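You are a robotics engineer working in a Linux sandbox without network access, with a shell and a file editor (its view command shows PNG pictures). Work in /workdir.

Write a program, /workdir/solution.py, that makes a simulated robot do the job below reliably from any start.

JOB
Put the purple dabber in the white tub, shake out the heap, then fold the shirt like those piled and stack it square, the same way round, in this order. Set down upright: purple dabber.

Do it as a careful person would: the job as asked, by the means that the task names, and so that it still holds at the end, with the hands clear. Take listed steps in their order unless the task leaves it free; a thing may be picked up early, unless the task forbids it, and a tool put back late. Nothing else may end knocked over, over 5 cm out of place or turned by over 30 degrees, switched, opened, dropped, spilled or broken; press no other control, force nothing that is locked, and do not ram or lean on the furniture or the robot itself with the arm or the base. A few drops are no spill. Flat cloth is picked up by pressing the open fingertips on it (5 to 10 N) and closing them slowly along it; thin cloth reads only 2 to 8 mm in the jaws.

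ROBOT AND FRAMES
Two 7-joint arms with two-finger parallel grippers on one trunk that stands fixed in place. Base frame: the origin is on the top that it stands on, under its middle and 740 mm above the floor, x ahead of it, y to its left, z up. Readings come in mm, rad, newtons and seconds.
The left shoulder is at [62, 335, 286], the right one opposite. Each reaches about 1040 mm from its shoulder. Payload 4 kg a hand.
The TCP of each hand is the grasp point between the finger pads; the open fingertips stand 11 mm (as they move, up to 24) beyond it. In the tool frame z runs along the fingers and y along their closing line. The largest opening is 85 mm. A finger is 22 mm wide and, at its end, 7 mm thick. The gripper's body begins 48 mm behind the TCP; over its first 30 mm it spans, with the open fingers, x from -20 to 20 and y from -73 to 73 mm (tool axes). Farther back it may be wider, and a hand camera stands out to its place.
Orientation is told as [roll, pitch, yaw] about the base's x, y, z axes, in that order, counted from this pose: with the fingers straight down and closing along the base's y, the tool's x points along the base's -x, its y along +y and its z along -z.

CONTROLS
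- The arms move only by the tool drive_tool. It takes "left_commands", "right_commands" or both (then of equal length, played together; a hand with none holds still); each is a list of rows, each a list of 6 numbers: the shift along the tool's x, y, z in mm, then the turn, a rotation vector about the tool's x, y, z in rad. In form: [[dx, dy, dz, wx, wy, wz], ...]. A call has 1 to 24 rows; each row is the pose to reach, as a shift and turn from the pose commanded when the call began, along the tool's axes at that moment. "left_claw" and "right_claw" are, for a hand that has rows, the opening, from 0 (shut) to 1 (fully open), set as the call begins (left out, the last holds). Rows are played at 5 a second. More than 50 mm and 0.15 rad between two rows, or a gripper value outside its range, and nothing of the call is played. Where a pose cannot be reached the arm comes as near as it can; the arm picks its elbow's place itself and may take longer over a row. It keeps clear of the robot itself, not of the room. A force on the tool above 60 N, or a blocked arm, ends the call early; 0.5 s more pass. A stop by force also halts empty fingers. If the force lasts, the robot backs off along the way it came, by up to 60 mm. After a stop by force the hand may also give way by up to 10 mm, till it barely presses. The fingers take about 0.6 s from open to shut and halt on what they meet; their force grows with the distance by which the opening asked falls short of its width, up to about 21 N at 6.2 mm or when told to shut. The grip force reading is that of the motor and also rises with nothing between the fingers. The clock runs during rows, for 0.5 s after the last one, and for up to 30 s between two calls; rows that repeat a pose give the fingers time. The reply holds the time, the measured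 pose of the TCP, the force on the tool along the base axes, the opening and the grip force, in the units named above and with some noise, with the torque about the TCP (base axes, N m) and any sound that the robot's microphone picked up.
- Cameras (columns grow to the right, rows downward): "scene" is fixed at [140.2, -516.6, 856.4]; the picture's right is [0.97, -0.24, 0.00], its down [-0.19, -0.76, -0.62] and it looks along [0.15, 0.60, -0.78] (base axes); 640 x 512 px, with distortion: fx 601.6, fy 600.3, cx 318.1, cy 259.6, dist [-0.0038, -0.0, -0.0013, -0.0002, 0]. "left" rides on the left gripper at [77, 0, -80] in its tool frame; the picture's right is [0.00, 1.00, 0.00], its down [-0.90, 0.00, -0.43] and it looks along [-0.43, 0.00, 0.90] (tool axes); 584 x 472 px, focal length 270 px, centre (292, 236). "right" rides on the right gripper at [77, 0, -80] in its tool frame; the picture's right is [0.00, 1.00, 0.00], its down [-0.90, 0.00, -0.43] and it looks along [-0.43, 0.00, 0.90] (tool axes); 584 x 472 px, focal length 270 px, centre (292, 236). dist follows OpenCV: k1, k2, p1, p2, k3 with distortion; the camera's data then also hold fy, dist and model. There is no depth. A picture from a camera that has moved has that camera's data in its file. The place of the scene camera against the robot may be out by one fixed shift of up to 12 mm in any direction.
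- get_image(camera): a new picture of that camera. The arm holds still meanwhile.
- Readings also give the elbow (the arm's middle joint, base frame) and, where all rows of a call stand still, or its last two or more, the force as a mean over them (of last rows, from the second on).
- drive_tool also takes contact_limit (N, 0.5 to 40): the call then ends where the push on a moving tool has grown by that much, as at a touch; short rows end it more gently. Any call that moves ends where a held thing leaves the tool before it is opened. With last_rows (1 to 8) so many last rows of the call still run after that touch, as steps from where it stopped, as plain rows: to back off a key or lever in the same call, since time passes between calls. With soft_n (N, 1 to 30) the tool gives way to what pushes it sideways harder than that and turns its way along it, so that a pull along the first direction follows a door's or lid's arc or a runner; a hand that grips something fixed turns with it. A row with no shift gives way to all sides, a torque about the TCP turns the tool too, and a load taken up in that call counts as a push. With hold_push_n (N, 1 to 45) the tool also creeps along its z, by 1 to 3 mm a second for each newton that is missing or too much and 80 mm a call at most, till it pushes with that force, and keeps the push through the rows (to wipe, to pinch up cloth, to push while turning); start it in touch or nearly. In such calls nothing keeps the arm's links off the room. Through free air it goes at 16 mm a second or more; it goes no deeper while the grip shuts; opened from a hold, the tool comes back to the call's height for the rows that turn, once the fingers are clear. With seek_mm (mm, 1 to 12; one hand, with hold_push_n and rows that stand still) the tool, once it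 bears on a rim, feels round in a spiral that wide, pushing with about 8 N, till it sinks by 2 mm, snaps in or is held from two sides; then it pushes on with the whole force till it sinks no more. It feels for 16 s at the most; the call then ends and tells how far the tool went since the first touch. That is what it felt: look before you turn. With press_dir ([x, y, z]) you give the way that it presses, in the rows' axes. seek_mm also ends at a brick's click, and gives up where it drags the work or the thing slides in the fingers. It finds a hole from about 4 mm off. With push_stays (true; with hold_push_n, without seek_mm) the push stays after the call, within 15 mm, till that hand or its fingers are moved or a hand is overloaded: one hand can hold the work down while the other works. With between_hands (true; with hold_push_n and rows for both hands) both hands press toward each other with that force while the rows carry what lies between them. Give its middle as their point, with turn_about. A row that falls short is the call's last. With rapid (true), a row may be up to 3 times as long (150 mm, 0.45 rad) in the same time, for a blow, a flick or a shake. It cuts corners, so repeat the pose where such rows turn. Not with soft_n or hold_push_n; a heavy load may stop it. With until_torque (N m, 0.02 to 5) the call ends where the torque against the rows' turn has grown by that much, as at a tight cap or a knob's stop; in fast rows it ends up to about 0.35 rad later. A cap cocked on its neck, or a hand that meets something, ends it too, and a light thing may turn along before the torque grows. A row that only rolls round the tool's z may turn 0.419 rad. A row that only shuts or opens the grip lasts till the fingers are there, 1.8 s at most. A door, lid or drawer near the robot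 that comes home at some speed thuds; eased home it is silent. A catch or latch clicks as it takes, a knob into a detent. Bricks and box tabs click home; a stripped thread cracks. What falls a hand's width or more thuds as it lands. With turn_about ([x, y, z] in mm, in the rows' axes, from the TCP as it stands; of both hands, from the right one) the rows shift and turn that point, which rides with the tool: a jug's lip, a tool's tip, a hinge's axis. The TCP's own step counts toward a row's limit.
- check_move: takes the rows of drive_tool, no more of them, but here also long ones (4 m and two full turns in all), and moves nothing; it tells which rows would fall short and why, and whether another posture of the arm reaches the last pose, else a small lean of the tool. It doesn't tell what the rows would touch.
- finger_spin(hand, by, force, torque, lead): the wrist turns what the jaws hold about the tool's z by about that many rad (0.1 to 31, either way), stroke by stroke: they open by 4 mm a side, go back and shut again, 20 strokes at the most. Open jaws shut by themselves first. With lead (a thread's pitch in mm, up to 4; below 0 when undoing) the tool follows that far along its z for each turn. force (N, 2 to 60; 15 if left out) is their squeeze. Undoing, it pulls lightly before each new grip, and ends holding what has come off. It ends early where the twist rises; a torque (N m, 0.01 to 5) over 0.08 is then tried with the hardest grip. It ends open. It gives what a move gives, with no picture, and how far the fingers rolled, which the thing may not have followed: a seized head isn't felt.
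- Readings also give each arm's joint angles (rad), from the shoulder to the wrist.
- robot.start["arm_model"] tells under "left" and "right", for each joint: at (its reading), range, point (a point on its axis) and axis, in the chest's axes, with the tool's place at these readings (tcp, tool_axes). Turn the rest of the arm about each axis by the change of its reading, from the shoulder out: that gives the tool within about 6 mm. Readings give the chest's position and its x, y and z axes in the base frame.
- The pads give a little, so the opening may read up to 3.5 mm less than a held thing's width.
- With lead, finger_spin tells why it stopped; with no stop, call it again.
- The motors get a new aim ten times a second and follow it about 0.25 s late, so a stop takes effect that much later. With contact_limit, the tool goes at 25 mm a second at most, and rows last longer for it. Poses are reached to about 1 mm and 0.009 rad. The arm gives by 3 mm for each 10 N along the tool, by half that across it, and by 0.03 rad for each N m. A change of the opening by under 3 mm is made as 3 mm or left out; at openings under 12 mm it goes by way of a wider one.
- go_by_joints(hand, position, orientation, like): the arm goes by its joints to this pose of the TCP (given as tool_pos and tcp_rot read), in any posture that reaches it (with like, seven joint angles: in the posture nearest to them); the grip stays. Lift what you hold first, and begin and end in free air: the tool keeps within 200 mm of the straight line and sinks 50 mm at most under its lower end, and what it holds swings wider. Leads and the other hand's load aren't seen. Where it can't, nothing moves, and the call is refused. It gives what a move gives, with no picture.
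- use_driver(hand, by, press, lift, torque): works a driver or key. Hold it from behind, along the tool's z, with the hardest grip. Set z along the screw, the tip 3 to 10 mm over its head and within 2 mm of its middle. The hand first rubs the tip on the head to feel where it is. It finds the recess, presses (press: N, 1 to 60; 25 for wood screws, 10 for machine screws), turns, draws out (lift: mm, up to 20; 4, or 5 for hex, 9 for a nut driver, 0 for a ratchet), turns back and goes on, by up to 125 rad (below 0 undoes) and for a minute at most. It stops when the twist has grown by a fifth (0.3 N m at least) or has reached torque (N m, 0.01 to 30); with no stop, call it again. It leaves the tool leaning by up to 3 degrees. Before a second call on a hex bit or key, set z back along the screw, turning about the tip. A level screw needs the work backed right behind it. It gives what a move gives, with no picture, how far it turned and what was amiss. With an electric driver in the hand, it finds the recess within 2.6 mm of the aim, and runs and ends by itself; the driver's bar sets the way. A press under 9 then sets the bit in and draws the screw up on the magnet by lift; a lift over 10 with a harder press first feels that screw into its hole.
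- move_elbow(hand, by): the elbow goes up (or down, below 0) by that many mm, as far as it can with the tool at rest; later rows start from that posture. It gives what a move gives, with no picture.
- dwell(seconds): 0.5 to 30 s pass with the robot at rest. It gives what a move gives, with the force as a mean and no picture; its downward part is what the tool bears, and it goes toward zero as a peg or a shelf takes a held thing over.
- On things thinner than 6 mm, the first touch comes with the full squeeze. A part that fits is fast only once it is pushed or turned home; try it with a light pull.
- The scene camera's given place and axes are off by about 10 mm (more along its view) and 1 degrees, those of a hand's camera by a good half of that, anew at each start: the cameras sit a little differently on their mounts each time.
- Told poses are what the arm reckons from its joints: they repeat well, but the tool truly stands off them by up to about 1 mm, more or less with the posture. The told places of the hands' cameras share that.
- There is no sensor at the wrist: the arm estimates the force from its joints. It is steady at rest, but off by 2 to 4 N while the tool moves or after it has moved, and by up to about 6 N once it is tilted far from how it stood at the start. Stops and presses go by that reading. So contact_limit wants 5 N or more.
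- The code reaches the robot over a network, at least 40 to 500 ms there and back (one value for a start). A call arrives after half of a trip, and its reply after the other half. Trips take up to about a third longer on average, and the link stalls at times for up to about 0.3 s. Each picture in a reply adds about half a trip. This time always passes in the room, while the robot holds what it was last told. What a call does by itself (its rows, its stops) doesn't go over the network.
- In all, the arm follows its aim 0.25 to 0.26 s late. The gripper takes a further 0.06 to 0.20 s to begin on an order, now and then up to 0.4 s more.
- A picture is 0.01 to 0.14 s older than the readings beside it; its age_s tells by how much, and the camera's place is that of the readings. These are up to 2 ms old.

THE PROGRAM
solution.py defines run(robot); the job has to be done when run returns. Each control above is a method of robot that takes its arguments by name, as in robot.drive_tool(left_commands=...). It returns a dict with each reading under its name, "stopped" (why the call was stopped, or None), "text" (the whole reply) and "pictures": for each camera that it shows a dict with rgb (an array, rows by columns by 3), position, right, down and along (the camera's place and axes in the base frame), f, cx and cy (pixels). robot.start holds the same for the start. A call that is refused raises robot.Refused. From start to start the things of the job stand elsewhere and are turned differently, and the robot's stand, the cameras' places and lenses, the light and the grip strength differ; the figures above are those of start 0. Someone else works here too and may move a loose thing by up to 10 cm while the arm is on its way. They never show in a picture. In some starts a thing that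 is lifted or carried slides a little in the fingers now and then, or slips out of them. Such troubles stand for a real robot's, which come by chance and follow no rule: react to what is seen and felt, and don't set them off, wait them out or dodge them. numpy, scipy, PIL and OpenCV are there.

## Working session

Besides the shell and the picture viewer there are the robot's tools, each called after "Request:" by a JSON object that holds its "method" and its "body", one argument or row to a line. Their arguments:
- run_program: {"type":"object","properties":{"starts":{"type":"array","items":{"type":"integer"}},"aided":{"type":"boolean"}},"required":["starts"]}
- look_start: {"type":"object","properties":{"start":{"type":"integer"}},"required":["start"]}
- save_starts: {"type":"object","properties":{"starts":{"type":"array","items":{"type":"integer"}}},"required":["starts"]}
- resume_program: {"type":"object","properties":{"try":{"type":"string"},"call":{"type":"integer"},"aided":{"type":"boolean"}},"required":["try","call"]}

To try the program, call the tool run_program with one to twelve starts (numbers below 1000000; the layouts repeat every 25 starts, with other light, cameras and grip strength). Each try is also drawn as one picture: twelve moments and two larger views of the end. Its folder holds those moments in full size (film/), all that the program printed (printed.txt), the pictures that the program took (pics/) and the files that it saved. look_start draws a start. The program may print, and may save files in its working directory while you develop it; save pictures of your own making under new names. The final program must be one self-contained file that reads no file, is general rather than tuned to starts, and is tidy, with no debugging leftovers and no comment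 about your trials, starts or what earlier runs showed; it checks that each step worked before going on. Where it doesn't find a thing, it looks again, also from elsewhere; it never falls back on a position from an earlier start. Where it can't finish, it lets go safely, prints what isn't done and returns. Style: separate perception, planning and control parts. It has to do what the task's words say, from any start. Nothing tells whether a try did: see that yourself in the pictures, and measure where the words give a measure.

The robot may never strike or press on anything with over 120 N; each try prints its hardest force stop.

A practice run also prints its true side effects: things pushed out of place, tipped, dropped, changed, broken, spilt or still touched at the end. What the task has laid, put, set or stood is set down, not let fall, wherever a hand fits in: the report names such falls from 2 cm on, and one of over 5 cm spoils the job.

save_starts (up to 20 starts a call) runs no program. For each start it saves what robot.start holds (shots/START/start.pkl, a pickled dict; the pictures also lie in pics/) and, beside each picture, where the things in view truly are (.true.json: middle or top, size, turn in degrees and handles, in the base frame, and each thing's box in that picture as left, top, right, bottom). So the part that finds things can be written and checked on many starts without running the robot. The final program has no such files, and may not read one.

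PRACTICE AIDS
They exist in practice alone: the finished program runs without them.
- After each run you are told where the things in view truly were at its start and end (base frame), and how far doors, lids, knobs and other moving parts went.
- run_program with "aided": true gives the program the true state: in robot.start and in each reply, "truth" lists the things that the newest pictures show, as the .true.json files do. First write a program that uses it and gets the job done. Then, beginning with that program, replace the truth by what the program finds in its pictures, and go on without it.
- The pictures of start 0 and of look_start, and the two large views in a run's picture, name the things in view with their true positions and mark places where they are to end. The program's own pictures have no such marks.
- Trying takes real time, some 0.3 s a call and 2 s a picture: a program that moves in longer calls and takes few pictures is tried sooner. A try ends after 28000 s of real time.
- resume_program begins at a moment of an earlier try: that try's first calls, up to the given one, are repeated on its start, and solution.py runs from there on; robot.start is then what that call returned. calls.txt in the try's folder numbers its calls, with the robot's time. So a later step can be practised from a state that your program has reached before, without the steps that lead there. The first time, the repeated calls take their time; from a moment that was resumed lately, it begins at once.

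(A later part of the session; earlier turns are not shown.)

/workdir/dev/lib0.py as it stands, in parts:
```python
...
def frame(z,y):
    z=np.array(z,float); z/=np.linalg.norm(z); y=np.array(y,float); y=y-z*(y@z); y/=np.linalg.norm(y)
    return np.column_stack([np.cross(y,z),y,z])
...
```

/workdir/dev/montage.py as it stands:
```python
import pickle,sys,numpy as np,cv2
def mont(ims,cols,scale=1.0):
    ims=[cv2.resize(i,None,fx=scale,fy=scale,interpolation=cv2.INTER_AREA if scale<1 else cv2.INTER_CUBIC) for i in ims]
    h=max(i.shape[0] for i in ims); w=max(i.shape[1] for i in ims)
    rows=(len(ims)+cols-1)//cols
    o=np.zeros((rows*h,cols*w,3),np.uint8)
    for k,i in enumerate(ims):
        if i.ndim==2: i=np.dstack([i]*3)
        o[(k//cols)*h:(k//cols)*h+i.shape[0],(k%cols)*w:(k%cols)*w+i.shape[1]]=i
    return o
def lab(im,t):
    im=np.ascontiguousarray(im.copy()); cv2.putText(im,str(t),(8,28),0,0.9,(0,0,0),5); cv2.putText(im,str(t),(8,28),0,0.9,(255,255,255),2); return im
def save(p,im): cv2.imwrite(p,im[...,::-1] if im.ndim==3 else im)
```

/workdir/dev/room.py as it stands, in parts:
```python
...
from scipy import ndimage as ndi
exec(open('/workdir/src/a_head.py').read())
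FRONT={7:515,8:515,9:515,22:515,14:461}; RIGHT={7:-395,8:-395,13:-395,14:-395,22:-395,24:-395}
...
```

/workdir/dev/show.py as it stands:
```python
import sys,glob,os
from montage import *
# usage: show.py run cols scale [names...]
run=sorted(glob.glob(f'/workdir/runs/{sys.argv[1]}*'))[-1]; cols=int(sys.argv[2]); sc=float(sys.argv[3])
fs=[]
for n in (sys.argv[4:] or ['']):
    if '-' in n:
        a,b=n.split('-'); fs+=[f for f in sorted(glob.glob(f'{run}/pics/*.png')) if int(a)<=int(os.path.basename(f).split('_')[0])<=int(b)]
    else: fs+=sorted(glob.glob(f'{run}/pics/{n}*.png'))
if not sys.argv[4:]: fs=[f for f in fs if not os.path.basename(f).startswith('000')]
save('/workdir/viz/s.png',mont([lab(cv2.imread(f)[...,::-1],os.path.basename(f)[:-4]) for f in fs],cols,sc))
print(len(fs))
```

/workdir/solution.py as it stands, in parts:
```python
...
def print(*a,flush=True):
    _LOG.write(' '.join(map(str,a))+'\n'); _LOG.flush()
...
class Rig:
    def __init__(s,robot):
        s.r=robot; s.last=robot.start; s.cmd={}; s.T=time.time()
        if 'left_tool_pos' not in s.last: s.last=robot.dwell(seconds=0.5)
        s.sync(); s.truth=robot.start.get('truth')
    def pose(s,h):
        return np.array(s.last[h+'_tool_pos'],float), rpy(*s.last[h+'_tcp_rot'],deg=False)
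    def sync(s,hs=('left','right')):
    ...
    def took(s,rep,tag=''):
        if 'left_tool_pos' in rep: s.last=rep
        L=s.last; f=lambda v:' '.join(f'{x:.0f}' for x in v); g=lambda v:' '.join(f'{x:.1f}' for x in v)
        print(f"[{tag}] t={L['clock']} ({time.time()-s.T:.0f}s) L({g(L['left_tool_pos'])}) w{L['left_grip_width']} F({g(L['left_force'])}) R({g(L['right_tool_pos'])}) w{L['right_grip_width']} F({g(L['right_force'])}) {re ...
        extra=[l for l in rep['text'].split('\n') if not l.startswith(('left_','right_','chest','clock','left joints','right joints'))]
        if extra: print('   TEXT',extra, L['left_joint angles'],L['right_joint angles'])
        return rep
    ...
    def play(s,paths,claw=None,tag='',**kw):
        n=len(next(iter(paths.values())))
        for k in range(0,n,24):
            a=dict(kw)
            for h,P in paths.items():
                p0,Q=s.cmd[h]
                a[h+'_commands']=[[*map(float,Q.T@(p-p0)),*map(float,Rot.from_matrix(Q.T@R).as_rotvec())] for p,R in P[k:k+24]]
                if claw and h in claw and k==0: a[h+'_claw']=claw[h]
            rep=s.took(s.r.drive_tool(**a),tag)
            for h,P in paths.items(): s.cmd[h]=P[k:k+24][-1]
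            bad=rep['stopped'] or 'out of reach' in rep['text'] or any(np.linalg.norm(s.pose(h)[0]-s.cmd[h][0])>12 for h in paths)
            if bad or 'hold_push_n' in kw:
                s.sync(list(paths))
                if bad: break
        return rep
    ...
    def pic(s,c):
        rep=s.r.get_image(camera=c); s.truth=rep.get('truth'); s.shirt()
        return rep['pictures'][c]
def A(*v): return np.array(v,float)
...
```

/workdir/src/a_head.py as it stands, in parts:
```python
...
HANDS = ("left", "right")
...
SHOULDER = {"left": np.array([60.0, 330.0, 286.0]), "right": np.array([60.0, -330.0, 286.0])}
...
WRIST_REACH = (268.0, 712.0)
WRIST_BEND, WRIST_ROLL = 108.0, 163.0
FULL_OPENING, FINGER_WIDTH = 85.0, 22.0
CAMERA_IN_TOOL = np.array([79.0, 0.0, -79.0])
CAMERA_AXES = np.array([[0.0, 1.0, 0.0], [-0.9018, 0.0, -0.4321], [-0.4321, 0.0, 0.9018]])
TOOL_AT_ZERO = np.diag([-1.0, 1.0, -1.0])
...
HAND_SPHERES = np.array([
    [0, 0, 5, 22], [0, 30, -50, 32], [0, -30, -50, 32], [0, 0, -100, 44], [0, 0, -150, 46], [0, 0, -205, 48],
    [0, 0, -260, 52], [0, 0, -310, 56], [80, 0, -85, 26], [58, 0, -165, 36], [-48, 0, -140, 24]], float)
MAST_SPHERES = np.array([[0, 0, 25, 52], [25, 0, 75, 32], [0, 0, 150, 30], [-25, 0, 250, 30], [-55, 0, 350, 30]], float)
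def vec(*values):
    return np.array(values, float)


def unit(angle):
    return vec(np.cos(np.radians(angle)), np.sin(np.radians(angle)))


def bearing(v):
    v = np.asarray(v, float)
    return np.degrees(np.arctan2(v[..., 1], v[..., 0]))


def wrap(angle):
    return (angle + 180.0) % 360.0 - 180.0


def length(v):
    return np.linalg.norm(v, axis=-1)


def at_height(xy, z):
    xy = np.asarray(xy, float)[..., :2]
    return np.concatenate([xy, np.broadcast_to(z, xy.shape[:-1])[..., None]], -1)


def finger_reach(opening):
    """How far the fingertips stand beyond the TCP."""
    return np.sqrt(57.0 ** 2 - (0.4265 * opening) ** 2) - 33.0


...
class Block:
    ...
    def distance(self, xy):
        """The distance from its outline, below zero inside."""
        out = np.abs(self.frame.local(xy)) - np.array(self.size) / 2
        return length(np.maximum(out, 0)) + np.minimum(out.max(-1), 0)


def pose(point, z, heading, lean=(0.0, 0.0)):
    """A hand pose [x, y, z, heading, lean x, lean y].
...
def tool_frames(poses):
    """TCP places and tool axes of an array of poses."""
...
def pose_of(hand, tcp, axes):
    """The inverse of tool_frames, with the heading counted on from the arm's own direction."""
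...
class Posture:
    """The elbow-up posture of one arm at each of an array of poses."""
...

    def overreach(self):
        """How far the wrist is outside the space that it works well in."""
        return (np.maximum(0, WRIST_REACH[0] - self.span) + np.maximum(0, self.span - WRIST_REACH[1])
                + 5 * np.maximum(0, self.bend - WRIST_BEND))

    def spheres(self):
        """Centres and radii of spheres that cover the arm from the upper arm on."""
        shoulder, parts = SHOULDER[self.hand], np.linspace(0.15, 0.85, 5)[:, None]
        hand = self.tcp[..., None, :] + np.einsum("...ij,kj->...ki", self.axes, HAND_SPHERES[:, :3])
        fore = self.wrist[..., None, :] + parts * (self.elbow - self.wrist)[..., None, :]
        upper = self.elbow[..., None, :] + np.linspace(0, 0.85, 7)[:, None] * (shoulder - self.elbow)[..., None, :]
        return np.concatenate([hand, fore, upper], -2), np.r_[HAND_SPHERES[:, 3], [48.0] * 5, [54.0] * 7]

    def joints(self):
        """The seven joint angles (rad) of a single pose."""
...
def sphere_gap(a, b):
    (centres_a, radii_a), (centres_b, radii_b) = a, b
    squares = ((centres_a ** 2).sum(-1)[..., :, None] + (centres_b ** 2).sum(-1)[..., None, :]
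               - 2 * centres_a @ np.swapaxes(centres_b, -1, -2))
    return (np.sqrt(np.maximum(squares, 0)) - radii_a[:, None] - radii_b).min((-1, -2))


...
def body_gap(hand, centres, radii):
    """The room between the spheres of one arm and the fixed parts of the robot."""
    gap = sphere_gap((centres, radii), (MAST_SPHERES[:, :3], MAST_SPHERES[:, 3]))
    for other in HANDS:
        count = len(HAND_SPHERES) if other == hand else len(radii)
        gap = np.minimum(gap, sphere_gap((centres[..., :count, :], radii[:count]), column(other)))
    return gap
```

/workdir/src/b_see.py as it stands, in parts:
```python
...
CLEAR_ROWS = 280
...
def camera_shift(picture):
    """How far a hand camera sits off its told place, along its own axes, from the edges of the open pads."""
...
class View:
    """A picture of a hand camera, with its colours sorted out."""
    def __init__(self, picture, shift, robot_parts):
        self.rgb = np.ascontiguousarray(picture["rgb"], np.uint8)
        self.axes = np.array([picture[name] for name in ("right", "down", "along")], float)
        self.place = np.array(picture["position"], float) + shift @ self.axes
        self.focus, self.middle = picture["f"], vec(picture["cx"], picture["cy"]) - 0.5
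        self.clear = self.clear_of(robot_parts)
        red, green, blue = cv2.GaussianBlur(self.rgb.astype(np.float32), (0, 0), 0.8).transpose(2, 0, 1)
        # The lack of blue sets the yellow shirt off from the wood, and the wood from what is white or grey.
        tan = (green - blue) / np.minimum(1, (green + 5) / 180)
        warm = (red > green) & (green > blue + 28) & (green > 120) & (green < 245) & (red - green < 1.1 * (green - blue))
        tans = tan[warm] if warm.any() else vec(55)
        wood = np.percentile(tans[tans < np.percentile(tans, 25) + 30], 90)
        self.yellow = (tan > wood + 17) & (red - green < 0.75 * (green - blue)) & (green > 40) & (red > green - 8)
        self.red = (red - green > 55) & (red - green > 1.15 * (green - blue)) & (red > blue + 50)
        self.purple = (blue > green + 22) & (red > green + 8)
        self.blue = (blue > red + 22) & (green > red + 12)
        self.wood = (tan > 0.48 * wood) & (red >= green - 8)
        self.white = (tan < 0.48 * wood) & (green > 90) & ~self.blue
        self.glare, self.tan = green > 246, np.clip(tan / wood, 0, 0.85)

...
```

```bash
cd /workdir && sed -i 's/green > 246, np.clip(tan \/ wood, 0, 0.85)/green > 246, np.clip(tan \/ wood + 2 * self.blue, 0, 0.85) + 0 * 0/' src/b_see.py && python3 - <<'EOF'
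s=open('/workdir/src/b_see.py').read()
s=s.replace("        self.glare, self.tan = green > 246, np.clip(tan / wood + 2 * self.blue, 0, 0.85) + 0 * 0\n","        self.tan = np.where(self.blue, 0.85, np.clip(tan / wood, 0, 0.85))\n        self.glare = green > 246\n")
open('/workdir/src/b_see.py','w').write(s)
EOF
cat > src/c_plan.py <<'EOF'


# ----------------------------------------------------------------------------
# Planning
# ----------------------------------------------------------------------------
# A station is a pair of poses, left and right. Its give says how far each pose may be changed
# to suit the arms: in x, y, z, heading, lean across the jaws and lean along the jaws.

FIXED = np.zeros(6)
PINCHING = vec(0, 0, 0, 6, 12, 2)
CARRYING = vec(0, 0, 0, 15, 15, 15)
TRAVELLING = vec(40, 40, 0, 30, 20, 20)
SMOOTHNESS = vec(30, 30, 30, 10, 7, 7)
TRAVEL_HEIGHT = 140.0


def faults(stations, blocks):
    """For each station, how far the arms are out of reach, or too near anything, in several ways."""
    postures = [Posture(hand, stations[..., k, :]) for k, hand in enumerate(HANDS)]
    spheres = [posture.spheres() for posture in postures]
    excess = [-sphere_gap(*spheres)]
    for posture, (centres, radii) in zip(postures, spheres):
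        body, size = centres[..., 1:len(HAND_SPHERES), :], radii[1:len(HAND_SPHERES)]
        room = body[..., 2]
        for block in blocks:
            room = np.minimum(room, np.hypot(np.maximum(block.distance(body), 0), np.maximum(body[..., 2] - block.top, 0)))
        excess += [WRIST_REACH[0] - posture.span, posture.span - WRIST_REACH[1], 4 * (posture.bend - WRIST_BEND),
                   4 * (np.abs(posture.roll) - WRIST_ROLL), -body_gap(posture.hand, centres, radii), (size - room).max(-1)]
    return np.logaddexp(0, np.stack(excess, -1) / 3)


def settle(wish, give, blocks, chained=True):
    """Change wished stations, within their give, till they suit the arms. Returns them and their cost."""
    count = len(wish)
    turn = np.tile(np.eye(6), (count, 2, 1, 1))
    turn[..., 4:, 4:] = np.stack([np.moveaxis(unit(wish[..., 3] + side), 0, -1) for side in (0, 90)], -2)
    moves = np.zeros((count, 12, 2, 6))
    moves[:, :6, 0], moves[:, 6:, 1] = np.moveaxis(turn * np.broadcast_to(give, wish.shape)[..., None], 1, 0)
    change = linalg.block_diag(*(moves / SMOOTHNESS).reshape(count, 12, 12).transpose(0, 2, 1))
    steps = (change[12:] - change[:-12]) * chained
    stiffness = np.eye(12 * count) + steps.T @ steps
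    nudges = 0.02 * np.concatenate([np.zeros((count, 1, 2, 6)), moves], 1)
    x, best = np.zeros(12 * count), (np.inf, wish)
    for _ in range(16):
        stations = wish + np.einsum("nv,nvhp->nhp", x.reshape(count, 12), moves)
        found = faults(stations[:, None] + nudges, blocks)
        cost = x @ stiffness @ x + (found[:, 0] ** 2).sum()
        best = min(best, (cost, stations), key=lambda item: item[0])
        slopes = (found[:, 1:] - found[:, :1]) / 0.02
        step = linalg.solve(stiffness + linalg.block_diag(*(slopes @ slopes.transpose(0, 2, 1))),
                            stiffness @ x + np.einsum("nvf,nf->nv", slopes, found[:, 0]).ravel(), assume_a="pos")
        if np.abs(step).max() < 0.02:
            break
        x -= 0.7 * np.clip(step, -1, 1)
    return best[1], best[0]


def blend(points, spacing):
    """Rows between given ones, so that no column changes by more than its spacing; without the first row."""
    rows = []
    for a, b in zip(points[:-1], points[1:]):
        count = max(1, int(np.ceil((np.abs(b - a) / spacing).max())))
        rows += list(np.linspace(a, b, count + 1)[1:])
    return np.array(rows)


def lifted(station, z):
    """The station with both hands at least this high."""
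    station = np.array(station)
    station[..., 2] = np.maximum(station[..., 2], z)
    return station


def plan_travel(start, goal, blocks):
    """A way for both hands through free air."""
    way = blend([start, lifted(start, TRAVEL_HEIGHT), lifted(goal, TRAVEL_HEIGHT), goal], vec(70, 70, 150, 35, 15, 15))
    give = np.tile(TRAVELLING, (len(way), 2, 1))
    give[0], give[-2:] = FIXED, FIXED
    return settle(way, give, blocks)[0]


def resting_pose(hand, work, heading):
    """Where a hand waits while the other one is busy at a given place."""
    side = 1 if hand == "left" else -1
    place = vec(400, side * np.clip(side * work[1] + 380, -50, 750))
    arm = bearing(place - SHOULDER[hand][:2])
    return pose(place, 200, np.clip(heading, arm - 120, arm + 120))


def alone(hand, poses, now, work):
    """Stations with one hand at these poses and the other one out of its way."""
    k = HANDS.index(hand)
    stations = np.zeros(np.shape(poses)[:-1] + (2, 6))
    stations[..., k, :], stations[..., 1 - k, :] = poses, resting_pose(HANDS[1 - k], work, now[1 - k, 3])
    return stations


def turning_cost(stations, now):
    return (((stations[..., 3] - now[:, 3]) / 90) ** 2).sum(-1)


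def plan_look(now, target, distance, headings, hands=HANDS):
    """The hand and the station for a picture of a place from above."""
    sight = vec(0, (CLEAR_ROWS / 2 - 236) / 270, 1) @ CAMERA_AXES
    options = []
    for hand in hands:
        toward = unit(bearing(SHOULDER[hand][:2] - target))
        choices = [(heading + turns, slant) for heading in headings for turns in (-360, 0, 360) for slant in range(0, 46, 5)]
        poses = np.array([pose((0, 0), 0, heading, slant * toward - 9.5 * unit(heading)) for heading, slant in choices])
        tcp, axes = tool_frames(poses)
        poses[:, :3] = at_height(target, 0.0) - tcp - axes @ (CAMERA_IN_TOOL + distance * sight / length(sight))
        stations = alone(hand, poses, now, target)
        costs = ((faults(stations, []) ** 2).sum(-1) + (np.array(choices)[:, 1] / 8) ** 2 + turning_cost(stations, now))
        options.append((costs.min(), hand, stations[costs.argmin()]))
    return min(options, key=lambda option: option[0])[1:]


@dataclass
class Pinch:
    """A place on the cloth and the direction in which the jaws close on it."""
    place: np.ndarray
    jaws: float


def bar(middle, z, facing, span, lean=0.0):
    """Two hands that hold an edge of cloth between them, as [x, y, z, facing, span, lean].

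    The facing is across the edge. The lean tips the bodies of both hands that way.
    """
    return vec(middle[0], middle[1], z, facing, span, lean)


def bar_between(port, starboard, z=0.0):
    """The bar between two pinches, with the first on the left of its facing."""
    line = port.place - starboard.place
    return bar((port.place + starboard.place) / 2, z, bearing(line) - 90, length(line))


@dataclass
class Hold:
    """Whether the left hand is on the left of a bar's facing (1) or on its right (-1), and how the hands are turned."""
    side: int
    turns: np.ndarray

    def line(self, facing):
        """The direction from the right hand to the left one; it is never that of crossed arms, -90."""
        return 90 + wrap(facing + 90 * self.side - 90)

    def stations(self, bars):
        """Stations along a row of bars, from the first one on."""
        bars = np.array(bars)
        bars[:, 3] = self.line(bars[:, 3])
        bars = np.vstack([bars[:1], *([blend(bars, vec(70, 70, 90, 20, 120, 20))] if len(bars) > 1 else [])])
        return np.array([[pose((x, y) + end * span / 2 * unit(line), z, line + turn, lean * unit(line - 90 * self.side))
                          for end, turn in zip((1, -1), self.turns)] for x, y, z, line, span, lean in bars])


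def plan_hold(now, port, starboard, bars, blocks):
    """The best way for the two hands to take two pinches and follow the bars: hold, first station and cost."""
    bars = [bar_between(port, starboard), *bars]
    options = []
    for side in (1, -1):
        line = Hold(side, np.zeros(2)).line(bars[0][3])
        first = vec(*[wrap(pinch.jaws + 90 - line) for pinch in (port, starboard)[::side]])
        for extra in itertools.product((-360, -180, 0, 180), repeat=2):
            hold = Hold(side, first + extra)
            wish = np.array([hold.stations([b])[0] for b in bars])
            rolls = np.abs([Posture(hand, wish[:, k]).roll for k, hand in enumerate(HANDS)])
            if rolls[:, 0].max() < WRIST_ROLL + 15 and rolls.max() < WRIST_ROLL + 70:
                give = np.array([PINCHING] + [CARRYING] * (len(bars) - 1))[:, None]
                stations, cost = settle(wish, give, blocks, chained=False)
                options.append((hold, stations[0], cost + 0.3 * turning_cost(wish[0], now)))
    return min(options, key=lambda option: option[2], default=(None, None, np.inf))


def plan_carry(now, hold, bars, blocks):
    """Stations from the present one, which is at the first bar, along the other bars."""
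    wish = hold.stations(bars)
    wish[..., 3:] += (now - wish[0])[:, 3:] * (0.7 ** np.arange(len(wish)))[:, None, None]
    give = np.tile(CARRYING, (len(wish), 2, 1))
    give[0] = FIXED
    return settle(wish, give, blocks)[0][1:]


def standing_on(station, z, opening):
    """The station at which the lowest edges of the fingertips, at this opening, are at a given height."""
    station = np.array(station)
    lean = np.radians(station[:, 4:])
    across = np.abs((lean * unit(station[:, 3]).T).sum(-1))
    drawn_in = finger_reach(0.0) - finger_reach(opening)
    station[:, :2] -= drawn_in * lean
    station[:, 2] = z + FINGER_WIDTH / 2 * np.sin(across) - drawn_in * np.cos(length(lean))
    return station
EOF
cat > src/d_act.py <<'EOF'


# ----------------------------------------------------------------------------
# Control
# ----------------------------------------------------------------------------

class Interrupted(Exception):
    """A move did not go as planned; the step has to be looked at again."""


class Rig:
    """The two arms and their cameras."""

    def __init__(self, robot):
        self.robot, self.readings = robot, robot.start
        self.now = self.measured()
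        self.shifts = {}
        self.blocks = []

    def measured(self):
        frames = [(vec(*self.readings[hand + "_tool_pos"]),
                   Rotation.from_euler("xyz", self.readings[hand + "_tcp_rot"]).as_matrix() @ TOOL_AT_ZERO) for hand in HANDS]
        return np.array([pose_of(hand, *frame) for hand, frame in zip(HANDS, frames)])

    def widths(self):
        return vec(*[self.readings[hand + "_grip_width"] for hand in HANDS])

    def swing_to(self, hand, goal):
        """Bring one arm by its joints to a pose, with the elbow up."""
        posture = Posture(hand, goal)
        self.readings = self.robot.go_by_joints(
            hand=hand, position=posture.tcp.tolist(), like=posture.joints(),
            orientation=Rotation.from_matrix(posture.axes @ TOOL_AT_ZERO).as_euler("xyz").tolist())
        self.now = self.measured()

    def rows_to(self, stations, step):
        """Stations at the spacing of the robot's rows."""
        rows, stations = [], np.concatenate([self.now[None], stations])
        for a, b in zip(stations[:-1], stations[1:]):
            turn = np.radians(np.abs(b[:, 3] - a[:, 3]) + length(b[:, 4:] - a[:, 4:]))
            count = max(1, np.ceil(length(b[:, :3] - a[:, :3]).max() / step), np.ceil(turn.max() / 0.135))
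            rows += list(np.linspace(a, b, int(count) + 1)[1:])
        return np.array(rows)

    def drive(self, stations, opening=None, step=45.0, **options):
        """Move both hands through stations. With a contact limit, returns whether they met something."""
        rows = self.rows_to(stations, step)
        if opening is not None:
            options.update({hand + "_claw": float(width / FULL_OPENING)
                            for hand, width in zip(HANDS, np.broadcast_to(opening, 2))})
        for first in range(0, len(rows), 24):
            (places, axes), (place, frame) = tool_frames(rows[first:first + 24]), tool_frames(self.now)
            for k, hand in enumerate(HANDS):
                turns = Rotation.from_matrix(frame[k].T @ axes[:, k]).as_rotvec()
                options[hand + "_commands"] = np.c_[(places[:, k] - place[k]) @ frame[k], turns].tolist()
            self.readings = self.robot.drive_tool(**options)
            self.now, stopped = rows[first:first + 24][-1], self.readings["stopped"]
            short = "out of reach" in self.readings["text"] or length(self.measured()[:, :3] - self.now[:, :3]).max() > 15
            if stopped or short:
                self.now = self.measured()
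                if stopped and "contact_limit" in options and "left the tool" not in stopped:
                    return True
                raise Interrupted(stopped or "an arm fell short of its pose")
        return False

    def set_jaws(self, opening):
        self.drive([self.now], opening)

    def travel(self, goal, opening=None):
        self.drive(plan_travel(self.now, goal, self.blocks), opening)

    def picture(self, hand):
        picture = self.robot.get_image(camera=hand)["pictures"][hand]
        if self.shifts.get(hand) is None and self.widths()[HANDS.index(hand)] > FULL_OPENING - 1:
            self.shifts[hand] = camera_shift(picture)
        other = 1 - HANDS.index(hand)
        parts = [*map(column, HANDS), (MAST_SPHERES[:, :3], MAST_SPHERES[:, 3]), Posture(HANDS[other], self.now[other]).spheres()]
        return View(picture, np.zeros(3) if self.shifts.get(hand) is None else self.shifts[hand], parts)

    def look(self, target, distance, headings=range(-180, 180, 30), hands=HANDS):
        """A view of a place from above, with empty hands."""
        hand, station = plan_look(self.now, target, distance, headings, hands)
        self.travel(station, FULL_OPENING)
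        return self.picture(hand)

    def pinch(self, station, opening, z):
        """Press the open fingertips of both hands on the cloth and shut them."""
        self.travel(standing_on(station, z + 90, opening), opening)
        self.drive([standing_on(station, z + height, opening) for height in (15, 0)])
        self.set_jaws(0)
        if self.widths().min() < 0.6:
            raise Interrupted("a pinch took no cloth")

    def carry(self, hold, bars, **options):
        return self.drive(plan_carry(self.now, hold, bars, self.blocks), **options)

    def let_go(self, opening):
        self.set_jaws(opening)
        self.drive([lifted(self.now, self.now[:, 2] + 70)])
EOF
python3 - <<'EOF'
s=open('/workdir/src/a_head.py').read()
i=s.index("    def overreach"); j=s.index("    def spheres")
open('/workdir/src/a_head.py','w').write(s[:i]+s[j:])
EOF
cat > dev/log.py <<'EOF'


# ---- development logging ----
import time, json, builtins, traceback
np.set_printoptions(precision=0, suppress=True, linewidth=200)
_LOG = open('log.txt', 'w'); _T = time.time(); _C = time.process_time()
def log(*a):
    _LOG.write(' '.join(map(str, a)) + '\n'); _LOG.flush()
class _Spy:
    def __init__(s, robot): s.r = robot; s.Refused = robot.Refused; s.n = 0; s.start = robot.start
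    def __getattr__(s, name):
        def call(**kw):
            s.n += 1
            rep = getattr(s.r, name)(**kw)
            who = '<'.join(f.name for f in traceback.extract_stack()[-2:-6:-1] if f.name not in ('drive', 'call'))
            if 'left_tool_pos' in rep:
                g = lambda v: ' '.join(f'{x:.0f}' for x in v)
                extra = [l for l in rep['text'].split('\n') if not l.startswith(('left_', 'right_', 'chest', 'clock', 'left joints', 'right joints'))]
                log(f"#{s.n} {who} t={rep['clock']} ({time.time()-_T:.0f}s cpu {time.process_time()-_C:.0f}) " + ' '.join(
                    f"{h[0].upper()}({g(rep[h+'_tool_pos'])}) w{rep[h+'_grip_width']} F({g(rep[h+'_force'])}) j3={rep[h+'_joint angles'][2]:.1f}" for h in HANDS), rep['stopped'] or '', extra or '')
            else:
                log(f"#{s.n} {who} {name} {kw}")
                for t in rep.get('truth') or []:
                    if t.get('name', '').startswith('yellow'): log('   truth', {k: v for k, v in t.items() if k not in ('name', 'box')}.__repr__().replace('.0', ''))
            return rep
        return call
_run = run
def run(robot):
    spy = _Spy(robot)
    if 'left_tool_pos' not in robot.start: spy.start = spy.dwell(seconds=0.5)
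    try: _run(spy)
    except Exception: log(traceback.format_exc()); builtins.print(traceback.format_exc()[-400:])
EOF
cat > dev/fake.py <<'EOF'
"""A stand-in robot that only integrates the rows, for dry runs of the planner."""
import numpy as np
from scipy.spatial.transform import Rotation as Rot
R0=np.diag([-1.,1,-1])
class Fake:
    class Refused(Exception): pass
    def __init__(s,L=(440,30,450),R=(380,-330,350)):
        s.p={'left':np.array(L,float),'right':np.array(R,float)}; s.R={h:np.diag([1.,-1,-1]) for h in s.p}; s.w={h:85.3 for h in s.p}; s.t=0; s.start=s.rep()
    def rep(s):
        d={'clock':round(s.t,1),'stopped':None,'text':'clock'}
        for h in s.p: d.update({h+'_tool_pos':s.p[h].tolist(),h+'_tcp_rot':Rot.from_matrix(s.R[h]@R0).as_euler('xyz').tolist(),h+'_grip_width':s.w[h],h+'_force':[0,0,0],h+'_joint angles':[0]*7})
        return d
    def drive_tool(s,**k):
        f=3 if k.get('rapid') else 1
        for h in s.p:
            rows=np.array(k[h+'_commands']); P=np.vstack([np.zeros(6),rows]); Q=Rot.from_rotvec(P[:,3:])
            assert len(rows)<=24 and np.linalg.norm(np.diff(P[:,:3],axis=0),axis=1).max()<=50*f and (Q[:-1].inv()*Q[1:]).magnitude().max()<=0.15*f,(h,rows)
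            s.p[h]=s.p[h]+s.R[h]@rows[-1,:3]; s.R[h]=s.R[h]@Q[-1].as_matrix()
            if h+'_claw' in k: s.w[h]=round(max(3,k[h+'_claw']*85),1)
        s.t+=0.2*len(rows)+0.7; return s.rep()
    def go_by_joints(s,hand,position,orientation,like):
        s.p[hand]=np.array(position); s.R[hand]=Rot.from_euler('xyz',orientation).as_matrix()@R0; s.t+=7; return s.rep()
    def get_image(s,camera):
        return {'pictures':{camera:dict(rgb=np.zeros((472,584,3),np.uint8),position=s.p[camera],right=[1,0,0],down=[0,-1,0],along=[0,0,-1],f=270,cx=292,cy=236)}}
EOF
cat > dev/x1.py <<'EOF'


def fold_under(rig, a, b, reach):
    """a, b: pinches, port and starboard of the outward direction."""
    start = bar_between(a, b); m, facing, span = start[:2], start[3], start[4] + 3
    out = unit(facing)
    bars = [bar(m - out * reach * (1 - np.cos(t)), reach * np.sin(t) + 5, facing, span) for t in np.radians([20, 45, 68, 82])]
    down = [bar(m + out * d, z, facing, span, l) for d, z, l in ((-150, 150, 0), (-95, 85, 10), (-45, 42, 20), (0, 14, 25))]
    hold, st, cost = plan_hold(rig.now, a, b, bars + down, rig.blocks); log('hold', hold, st, cost)
    rig.pinch(st, 36, 0)
    rig.carry(hold, [start] + bars, step=35)
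    rig.picture('left'); rig.picture('right'); rig.robot.get_image(camera='scene')
    rig.carry(hold, bars[-1:] + down, step=30)
    rig.let_go(40)

def run(robot):
    rig = Rig(robot)
    fold_under(rig, Pinch(vec(540, -70), 90), Pinch(vec(170, -76), 90), 190)
    rig.look(vec(345, 40), 420, (-90, 90))
    fold_under(rig, Pinch(vec(170, 104), 90), Pinch(vec(540, 110), 90), 175)
    rig.look(vec(345, 20), 380, (-90, 90))
    rig.robot.get_image(camera='scene')
EOF
cat > dev/build.sh <<'EOF'
#!/bin/bash
# build.sh job_file [nolog]
cd /workdir; cat src/a_head.py src/b_see.py src/c_plan.py src/d_act.py $1 > solution.py; [ "$2" = nolog ] || cat dev/log.py >> solution.py
EOF
chmod +x dev/build.sh; dev/build.sh dev/x1.py; mkdir -p /tmp/dry; cat > dev/dry.py <<'EOF'
import sys,os; sys.path.insert(0,'/workdir/dev'); os.chdir('/tmp/dry')
from fake import Fake
exec(open('/workdir/solution.py').read()); run(Fake()); builtins.print(open('log.txt').read())
EOF
python3 dev/dry.py
```

```text
 File "<string>", line 751, in fold_under
  File "<string>", line 775, in call
  File "/workdir/dev/fake.py", line 24, in get_image
    return {'pictures':{camera:dict(rgb=np.zeros((472,584,3),np.uint8),position=s.p[camera],right=[1,0,0],down=[0,-1,0],along=[0,0,-1],f=270,cx=292,cy=236)}}
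                                                                                ~~~^^^^^^^^
KeyError: 'scene'

hold Hold(side=-1, turns=array([-181., -181.])) [[170. -76.   0.  -0.  -0.  -0.]
 [540. -70.   0.   0.  -0.  -0.]] 0.03805698282917101
#1 travel<pinch<fold_under t=3.7 (0s cpu 0) L(170 -76 112) w36.0 F(0 0 0) j3=0.0 R(540 -70 112) w36.0 F(0 0 0) j3=0.0  
#2 pinch<fold_under<run t=5.0 (0s cpu 0) L(170 -76 22) w36.0 F(0 0 0) j3=0.0 R(540 -70 22) w36.0 F(0 0 0) j3=0.0  
#3 set_jaws<pinch<fold_under t=5.9 (0s cpu 0) L(170 -76 22) w3 F(0 0 0) j3=0.0 R(540 -70 22) w3 F(0 0 0) j3=0.0  
#4 carry<fold_under<run t=8.8 (0s cpu 0) L(166 88 217) w3 F(0 0 0) j3=0.0 R(539 94 217) w3 F(0 0 0) j3=0.0  
#5 picture<fold_under<run<run get_image {'camera': 'left'}
#6 picture<fold_under<run<run get_image {'camera': 'right'}
Traceback (most recent call last):
  File "<string>", line 792, in run
  File "<string>", line 757, in run
  File "<string>", line 751, in fold_under
  File "<string>", line 775, in call
  File "/workdir/dev/fake.py", line 24, in get_image
    return {'pictures':{camera:dict(rgb=np.zeros((472,584,3),np.uint8),position=s.p[camera],right=[1,0,0],down=[0,-1,0],along=[0,0,-1],f=270,cx=292,cy=236)}}
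                                                                                ~~~^^^^^^^^
KeyError: 'scene'
```

Request:
{"method": "resume_program", "body": {
  "try": "008_start0",
  "call": 39,
  "aided": true
}}

```text
start 0: the program ran to its end; ended at 109 s after 15 calls; force stops 0; side effects: paint shirt is still touched; picture: runs/023_start0/film.png
truly, at the start (base frame, mm): purple dabber middle [426.0, 232.0, 25.0], turned 113.0 degrees; dabber tub top [441.0, -231.0, 4.0], turned 102.0 degrees; yellow painting shirt middle [246.0, -223.0, 32.0], its own corners (two of the hem, then the upper outer ends) [[242.0, -174.0, 1.0], [267.0, -235.0, 1.0], [298.0, -294.0, 1.0], [184.0, -185.0, 1.0]], the middle of its top edge [270.0, -257.0, 34.0], 19% lying open; white tub middle [441.0, -231.0, 20.0], turned 102.0 degrees; orange dabber middle [405.0, -207.0, 29.0], turned 102.0 degrees
truly, at the end (base frame, mm): purple dabber middle [426.0, 232.0, 25.0], turned 113.0 degrees; dabber tub top [441.0, -231.0, 4.0], turned 102.0 degrees; yellow painting shirt middle [355.0, 25.0, 7.0], its own corners (two of the hem, then the upper outer ends) [[575.0, 130.0, 6.0], [565.0, -26.0, 2.0], [247.0, 21.0, 3.0], [270.0, 210.0, 2.0]], the middle of its top edge [162.0, -4.0, 2.0], 68% lying open; orange dabber middle [405.0, -207.0, 29.0], turned 102.0 degrees; folded red painting shirt middle [294.0, 428.0, 14.0], turned 106.0 degrees; shirt tray middle [298.0, 430.0, 7.0], turned 107.0 degrees; folded blue painting shirt middle [300.0, 433.0, 35.0], turned 107.0 degrees; white tub middle [441.0, -231.0, 20.0], turned 102.0 degrees
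ine 759, in run
    fold_under(rig, Pinch(vec(170, 104), 90), Pinch(vec(540, 110), 90), 175)
    ~~~~~~~~~~^^^^^^^^^^^^^^^^^^^^^^^^^^^^^^^^^^^^^^^^^^^^^^^^^^^^^^^^^^^^^^
  File "solution.py", line 749, in fold_under
    rig.pinch(st, 36, 0)
    ~~~~~~~~~^^^^^^^^^^^
  File "solution.py", line 732, in pinch
    raise Interrupted("a pinch took no cloth")
<run_path>.Interrupted: a pinch took no cloth
```

```bash
cd /workdir && cut -c1-260 runs/023_start0/log.txt | head -30; python3 dev/show.py 023 2 1.3
```

```text
hold Hold(side=-1, turns=array([-181., -181.])) [[170. -76.   0.  -0.  -0.  -0.]
 [540. -70.   0.   0.  -0.  -0.]] 0.038059100311864436
#1 travel<pinch<fold_under t=77.5 (7s cpu 0) L(170 -76 112) w36.0 F(-0 -2 3) j3=0.3 R(538 -70 112) w36.0 F(-3 1 -1) j3=0.3  
#2 pinch<fold_under<run t=78.8 (12s cpu 0) L(170 -78 25) w36.4 F(-1 0 8) j3=0.3 R(538 -69 25) w36.0 F(-2 -1 6) j3=0.3  
#3 set_jaws<pinch<fold_under t=84.4 (60s cpu 0) L(171 -77 26) w4.3 F(-0 3 10) j3=0.3 R(539 -69 26) w3.2 F(-4 2 8) j3=0.3  
#4 carry<fold_under<run t=87.3 (80s cpu 0) L(165 86 218) w3.6 F(1 -2 1) j3=0.4 R(536 94 218) w3.2 F(-2 1 1) j3=0.3  
#5 picture<fold_under<run<run get_image {'camera': 'left'}
   truth {'centre': [351, 97, 93], 'corners': [[568, 80, 175], [570, 145, 1], [142, 102, 167], [164, 69, 69]], 'top_z': 206, 'own_corners': [[570, 145, 1], [557, 84, 144], [239, 51, 62], [263, 204, 3]], 'lies_open': 0.27, 'neck': [159, 90, 116]}
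#6 picture<fold_under<run<run get_image {'camera': 'right'}
   truth {'centre': [351, 98, 92], 'corners': [[568, 80, 175], [570, 145, 1], [142, 104, 168], [162, 80, 69]], 'top_z': 206, 'own_corners': [[570, 145, 1], [557, 84, 144], [237, 69, 60], [263, 204, 3]], 'lies_open': 0.26, 'neck': [159, 99, 116]}
#7 fold_under<run<run<<module> get_image {'camera': 'scene'}
   truth {'centre': [351, 98, 92], 'corners': [[568, 80, 175], [570, 145, 1], [142, 104, 168], [163, 77, 69]], 'top_z': 206, 'own_corners': [[570, 145, 1], [557, 84, 144], [238, 57, 61], [263, 204, 3]], 'lies_open': 0.26, 'neck': [159, 97, 116]}
#8 carry<fold_under<run t=91.1 (111s cpu 0) L(169 -86 35) w3.6 F(-2 2 4) j3=0.4 R(540 -80 37) w3.2 F(-3 2 -0) j3=-0.1  
#9 set_jaws<let_go<fold_under t=92.4 (118s cpu 0) L(169 -86 36) w39.6 F(-2 2 4) j3=0.4 R(539 -80 37) w40.0 F(-3 2 -1) j3=-0.1  
#10 let_go<fold_under<run t=94.2 (121s cpu 0) L(170 -86 106) w39.6 F(-0 -1 -1) j3=0.4 R(540 -80 106) w40.0 F(-3 1 -1) j3=-0.0  
#11 travel<look<run t=98.9 (126s cpu 0) L(344 131 329) w85.3 F(0 -1 2) j3=0.4 R(398 -340 224) w85.3 F(-4 1 1) j3=0.2  
#12 picture<look<run<run get_image {'camera': 'left'}
   truth {'centre': [354, 22, 7], 'corners': [[571, 144, 3], [263, 210, 17], [164, -83, 24], [577, -81, 8]], 'top_z': 28, 'own_corners': [[571, 144, 3], [565, -26, 2], [246, 20, 4], [263, 204, 3]], 'lies_open': 0.68, 'neck': [167, 0, 2]}
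hold Hold(side=-1, turns=array([-1., -1.])) [[540. 110.   0.  -0.  -0.  -0.]
 [170. 104.   0.   0.  -0.  -0.]] 0.5110753616844502
#13 travel<pinch<fold_under t=105.3 (134s cpu 1) L(539 111 112) w36.4 F(0 1 1) j3=0.6 R(167 103 114) w36.4 F(-1 2 2) j3=-0.1  
#14 pinch<fold_under<run t=106.6 (139s cpu 1) L(540 110 25) w36.8 F(-2 -2 5) j3=0.6 R(168 104 24) w36.8 F(-2 2 3) j3=-0.1  
#15 set_jaws<pinch<fold_under t=108.7 (153s cpu 1) L(541 111 26) w3.6 F(-0 -1 7) j3=0.6 R(168 104 25) w0.0 F(-3 1 4) j3=-0.1  
Traceback (most recent call last):
  File "solution.py", line 792, in run
    try: _run(spy)
         ~~~~^^^^^
  File "solution.py", line 759, in run
    fold_under(rig, Pinch(vec(170, 104), 90), Pinch(vec(540, 110), 90), 175)
    ~~~~~~~~~~^^^^^^^^^^^^^^^^^^^^^^^^^^^^^^^^^^^^^^^^^^^^^^^^^^^^^^^^^^^^^^
5
```

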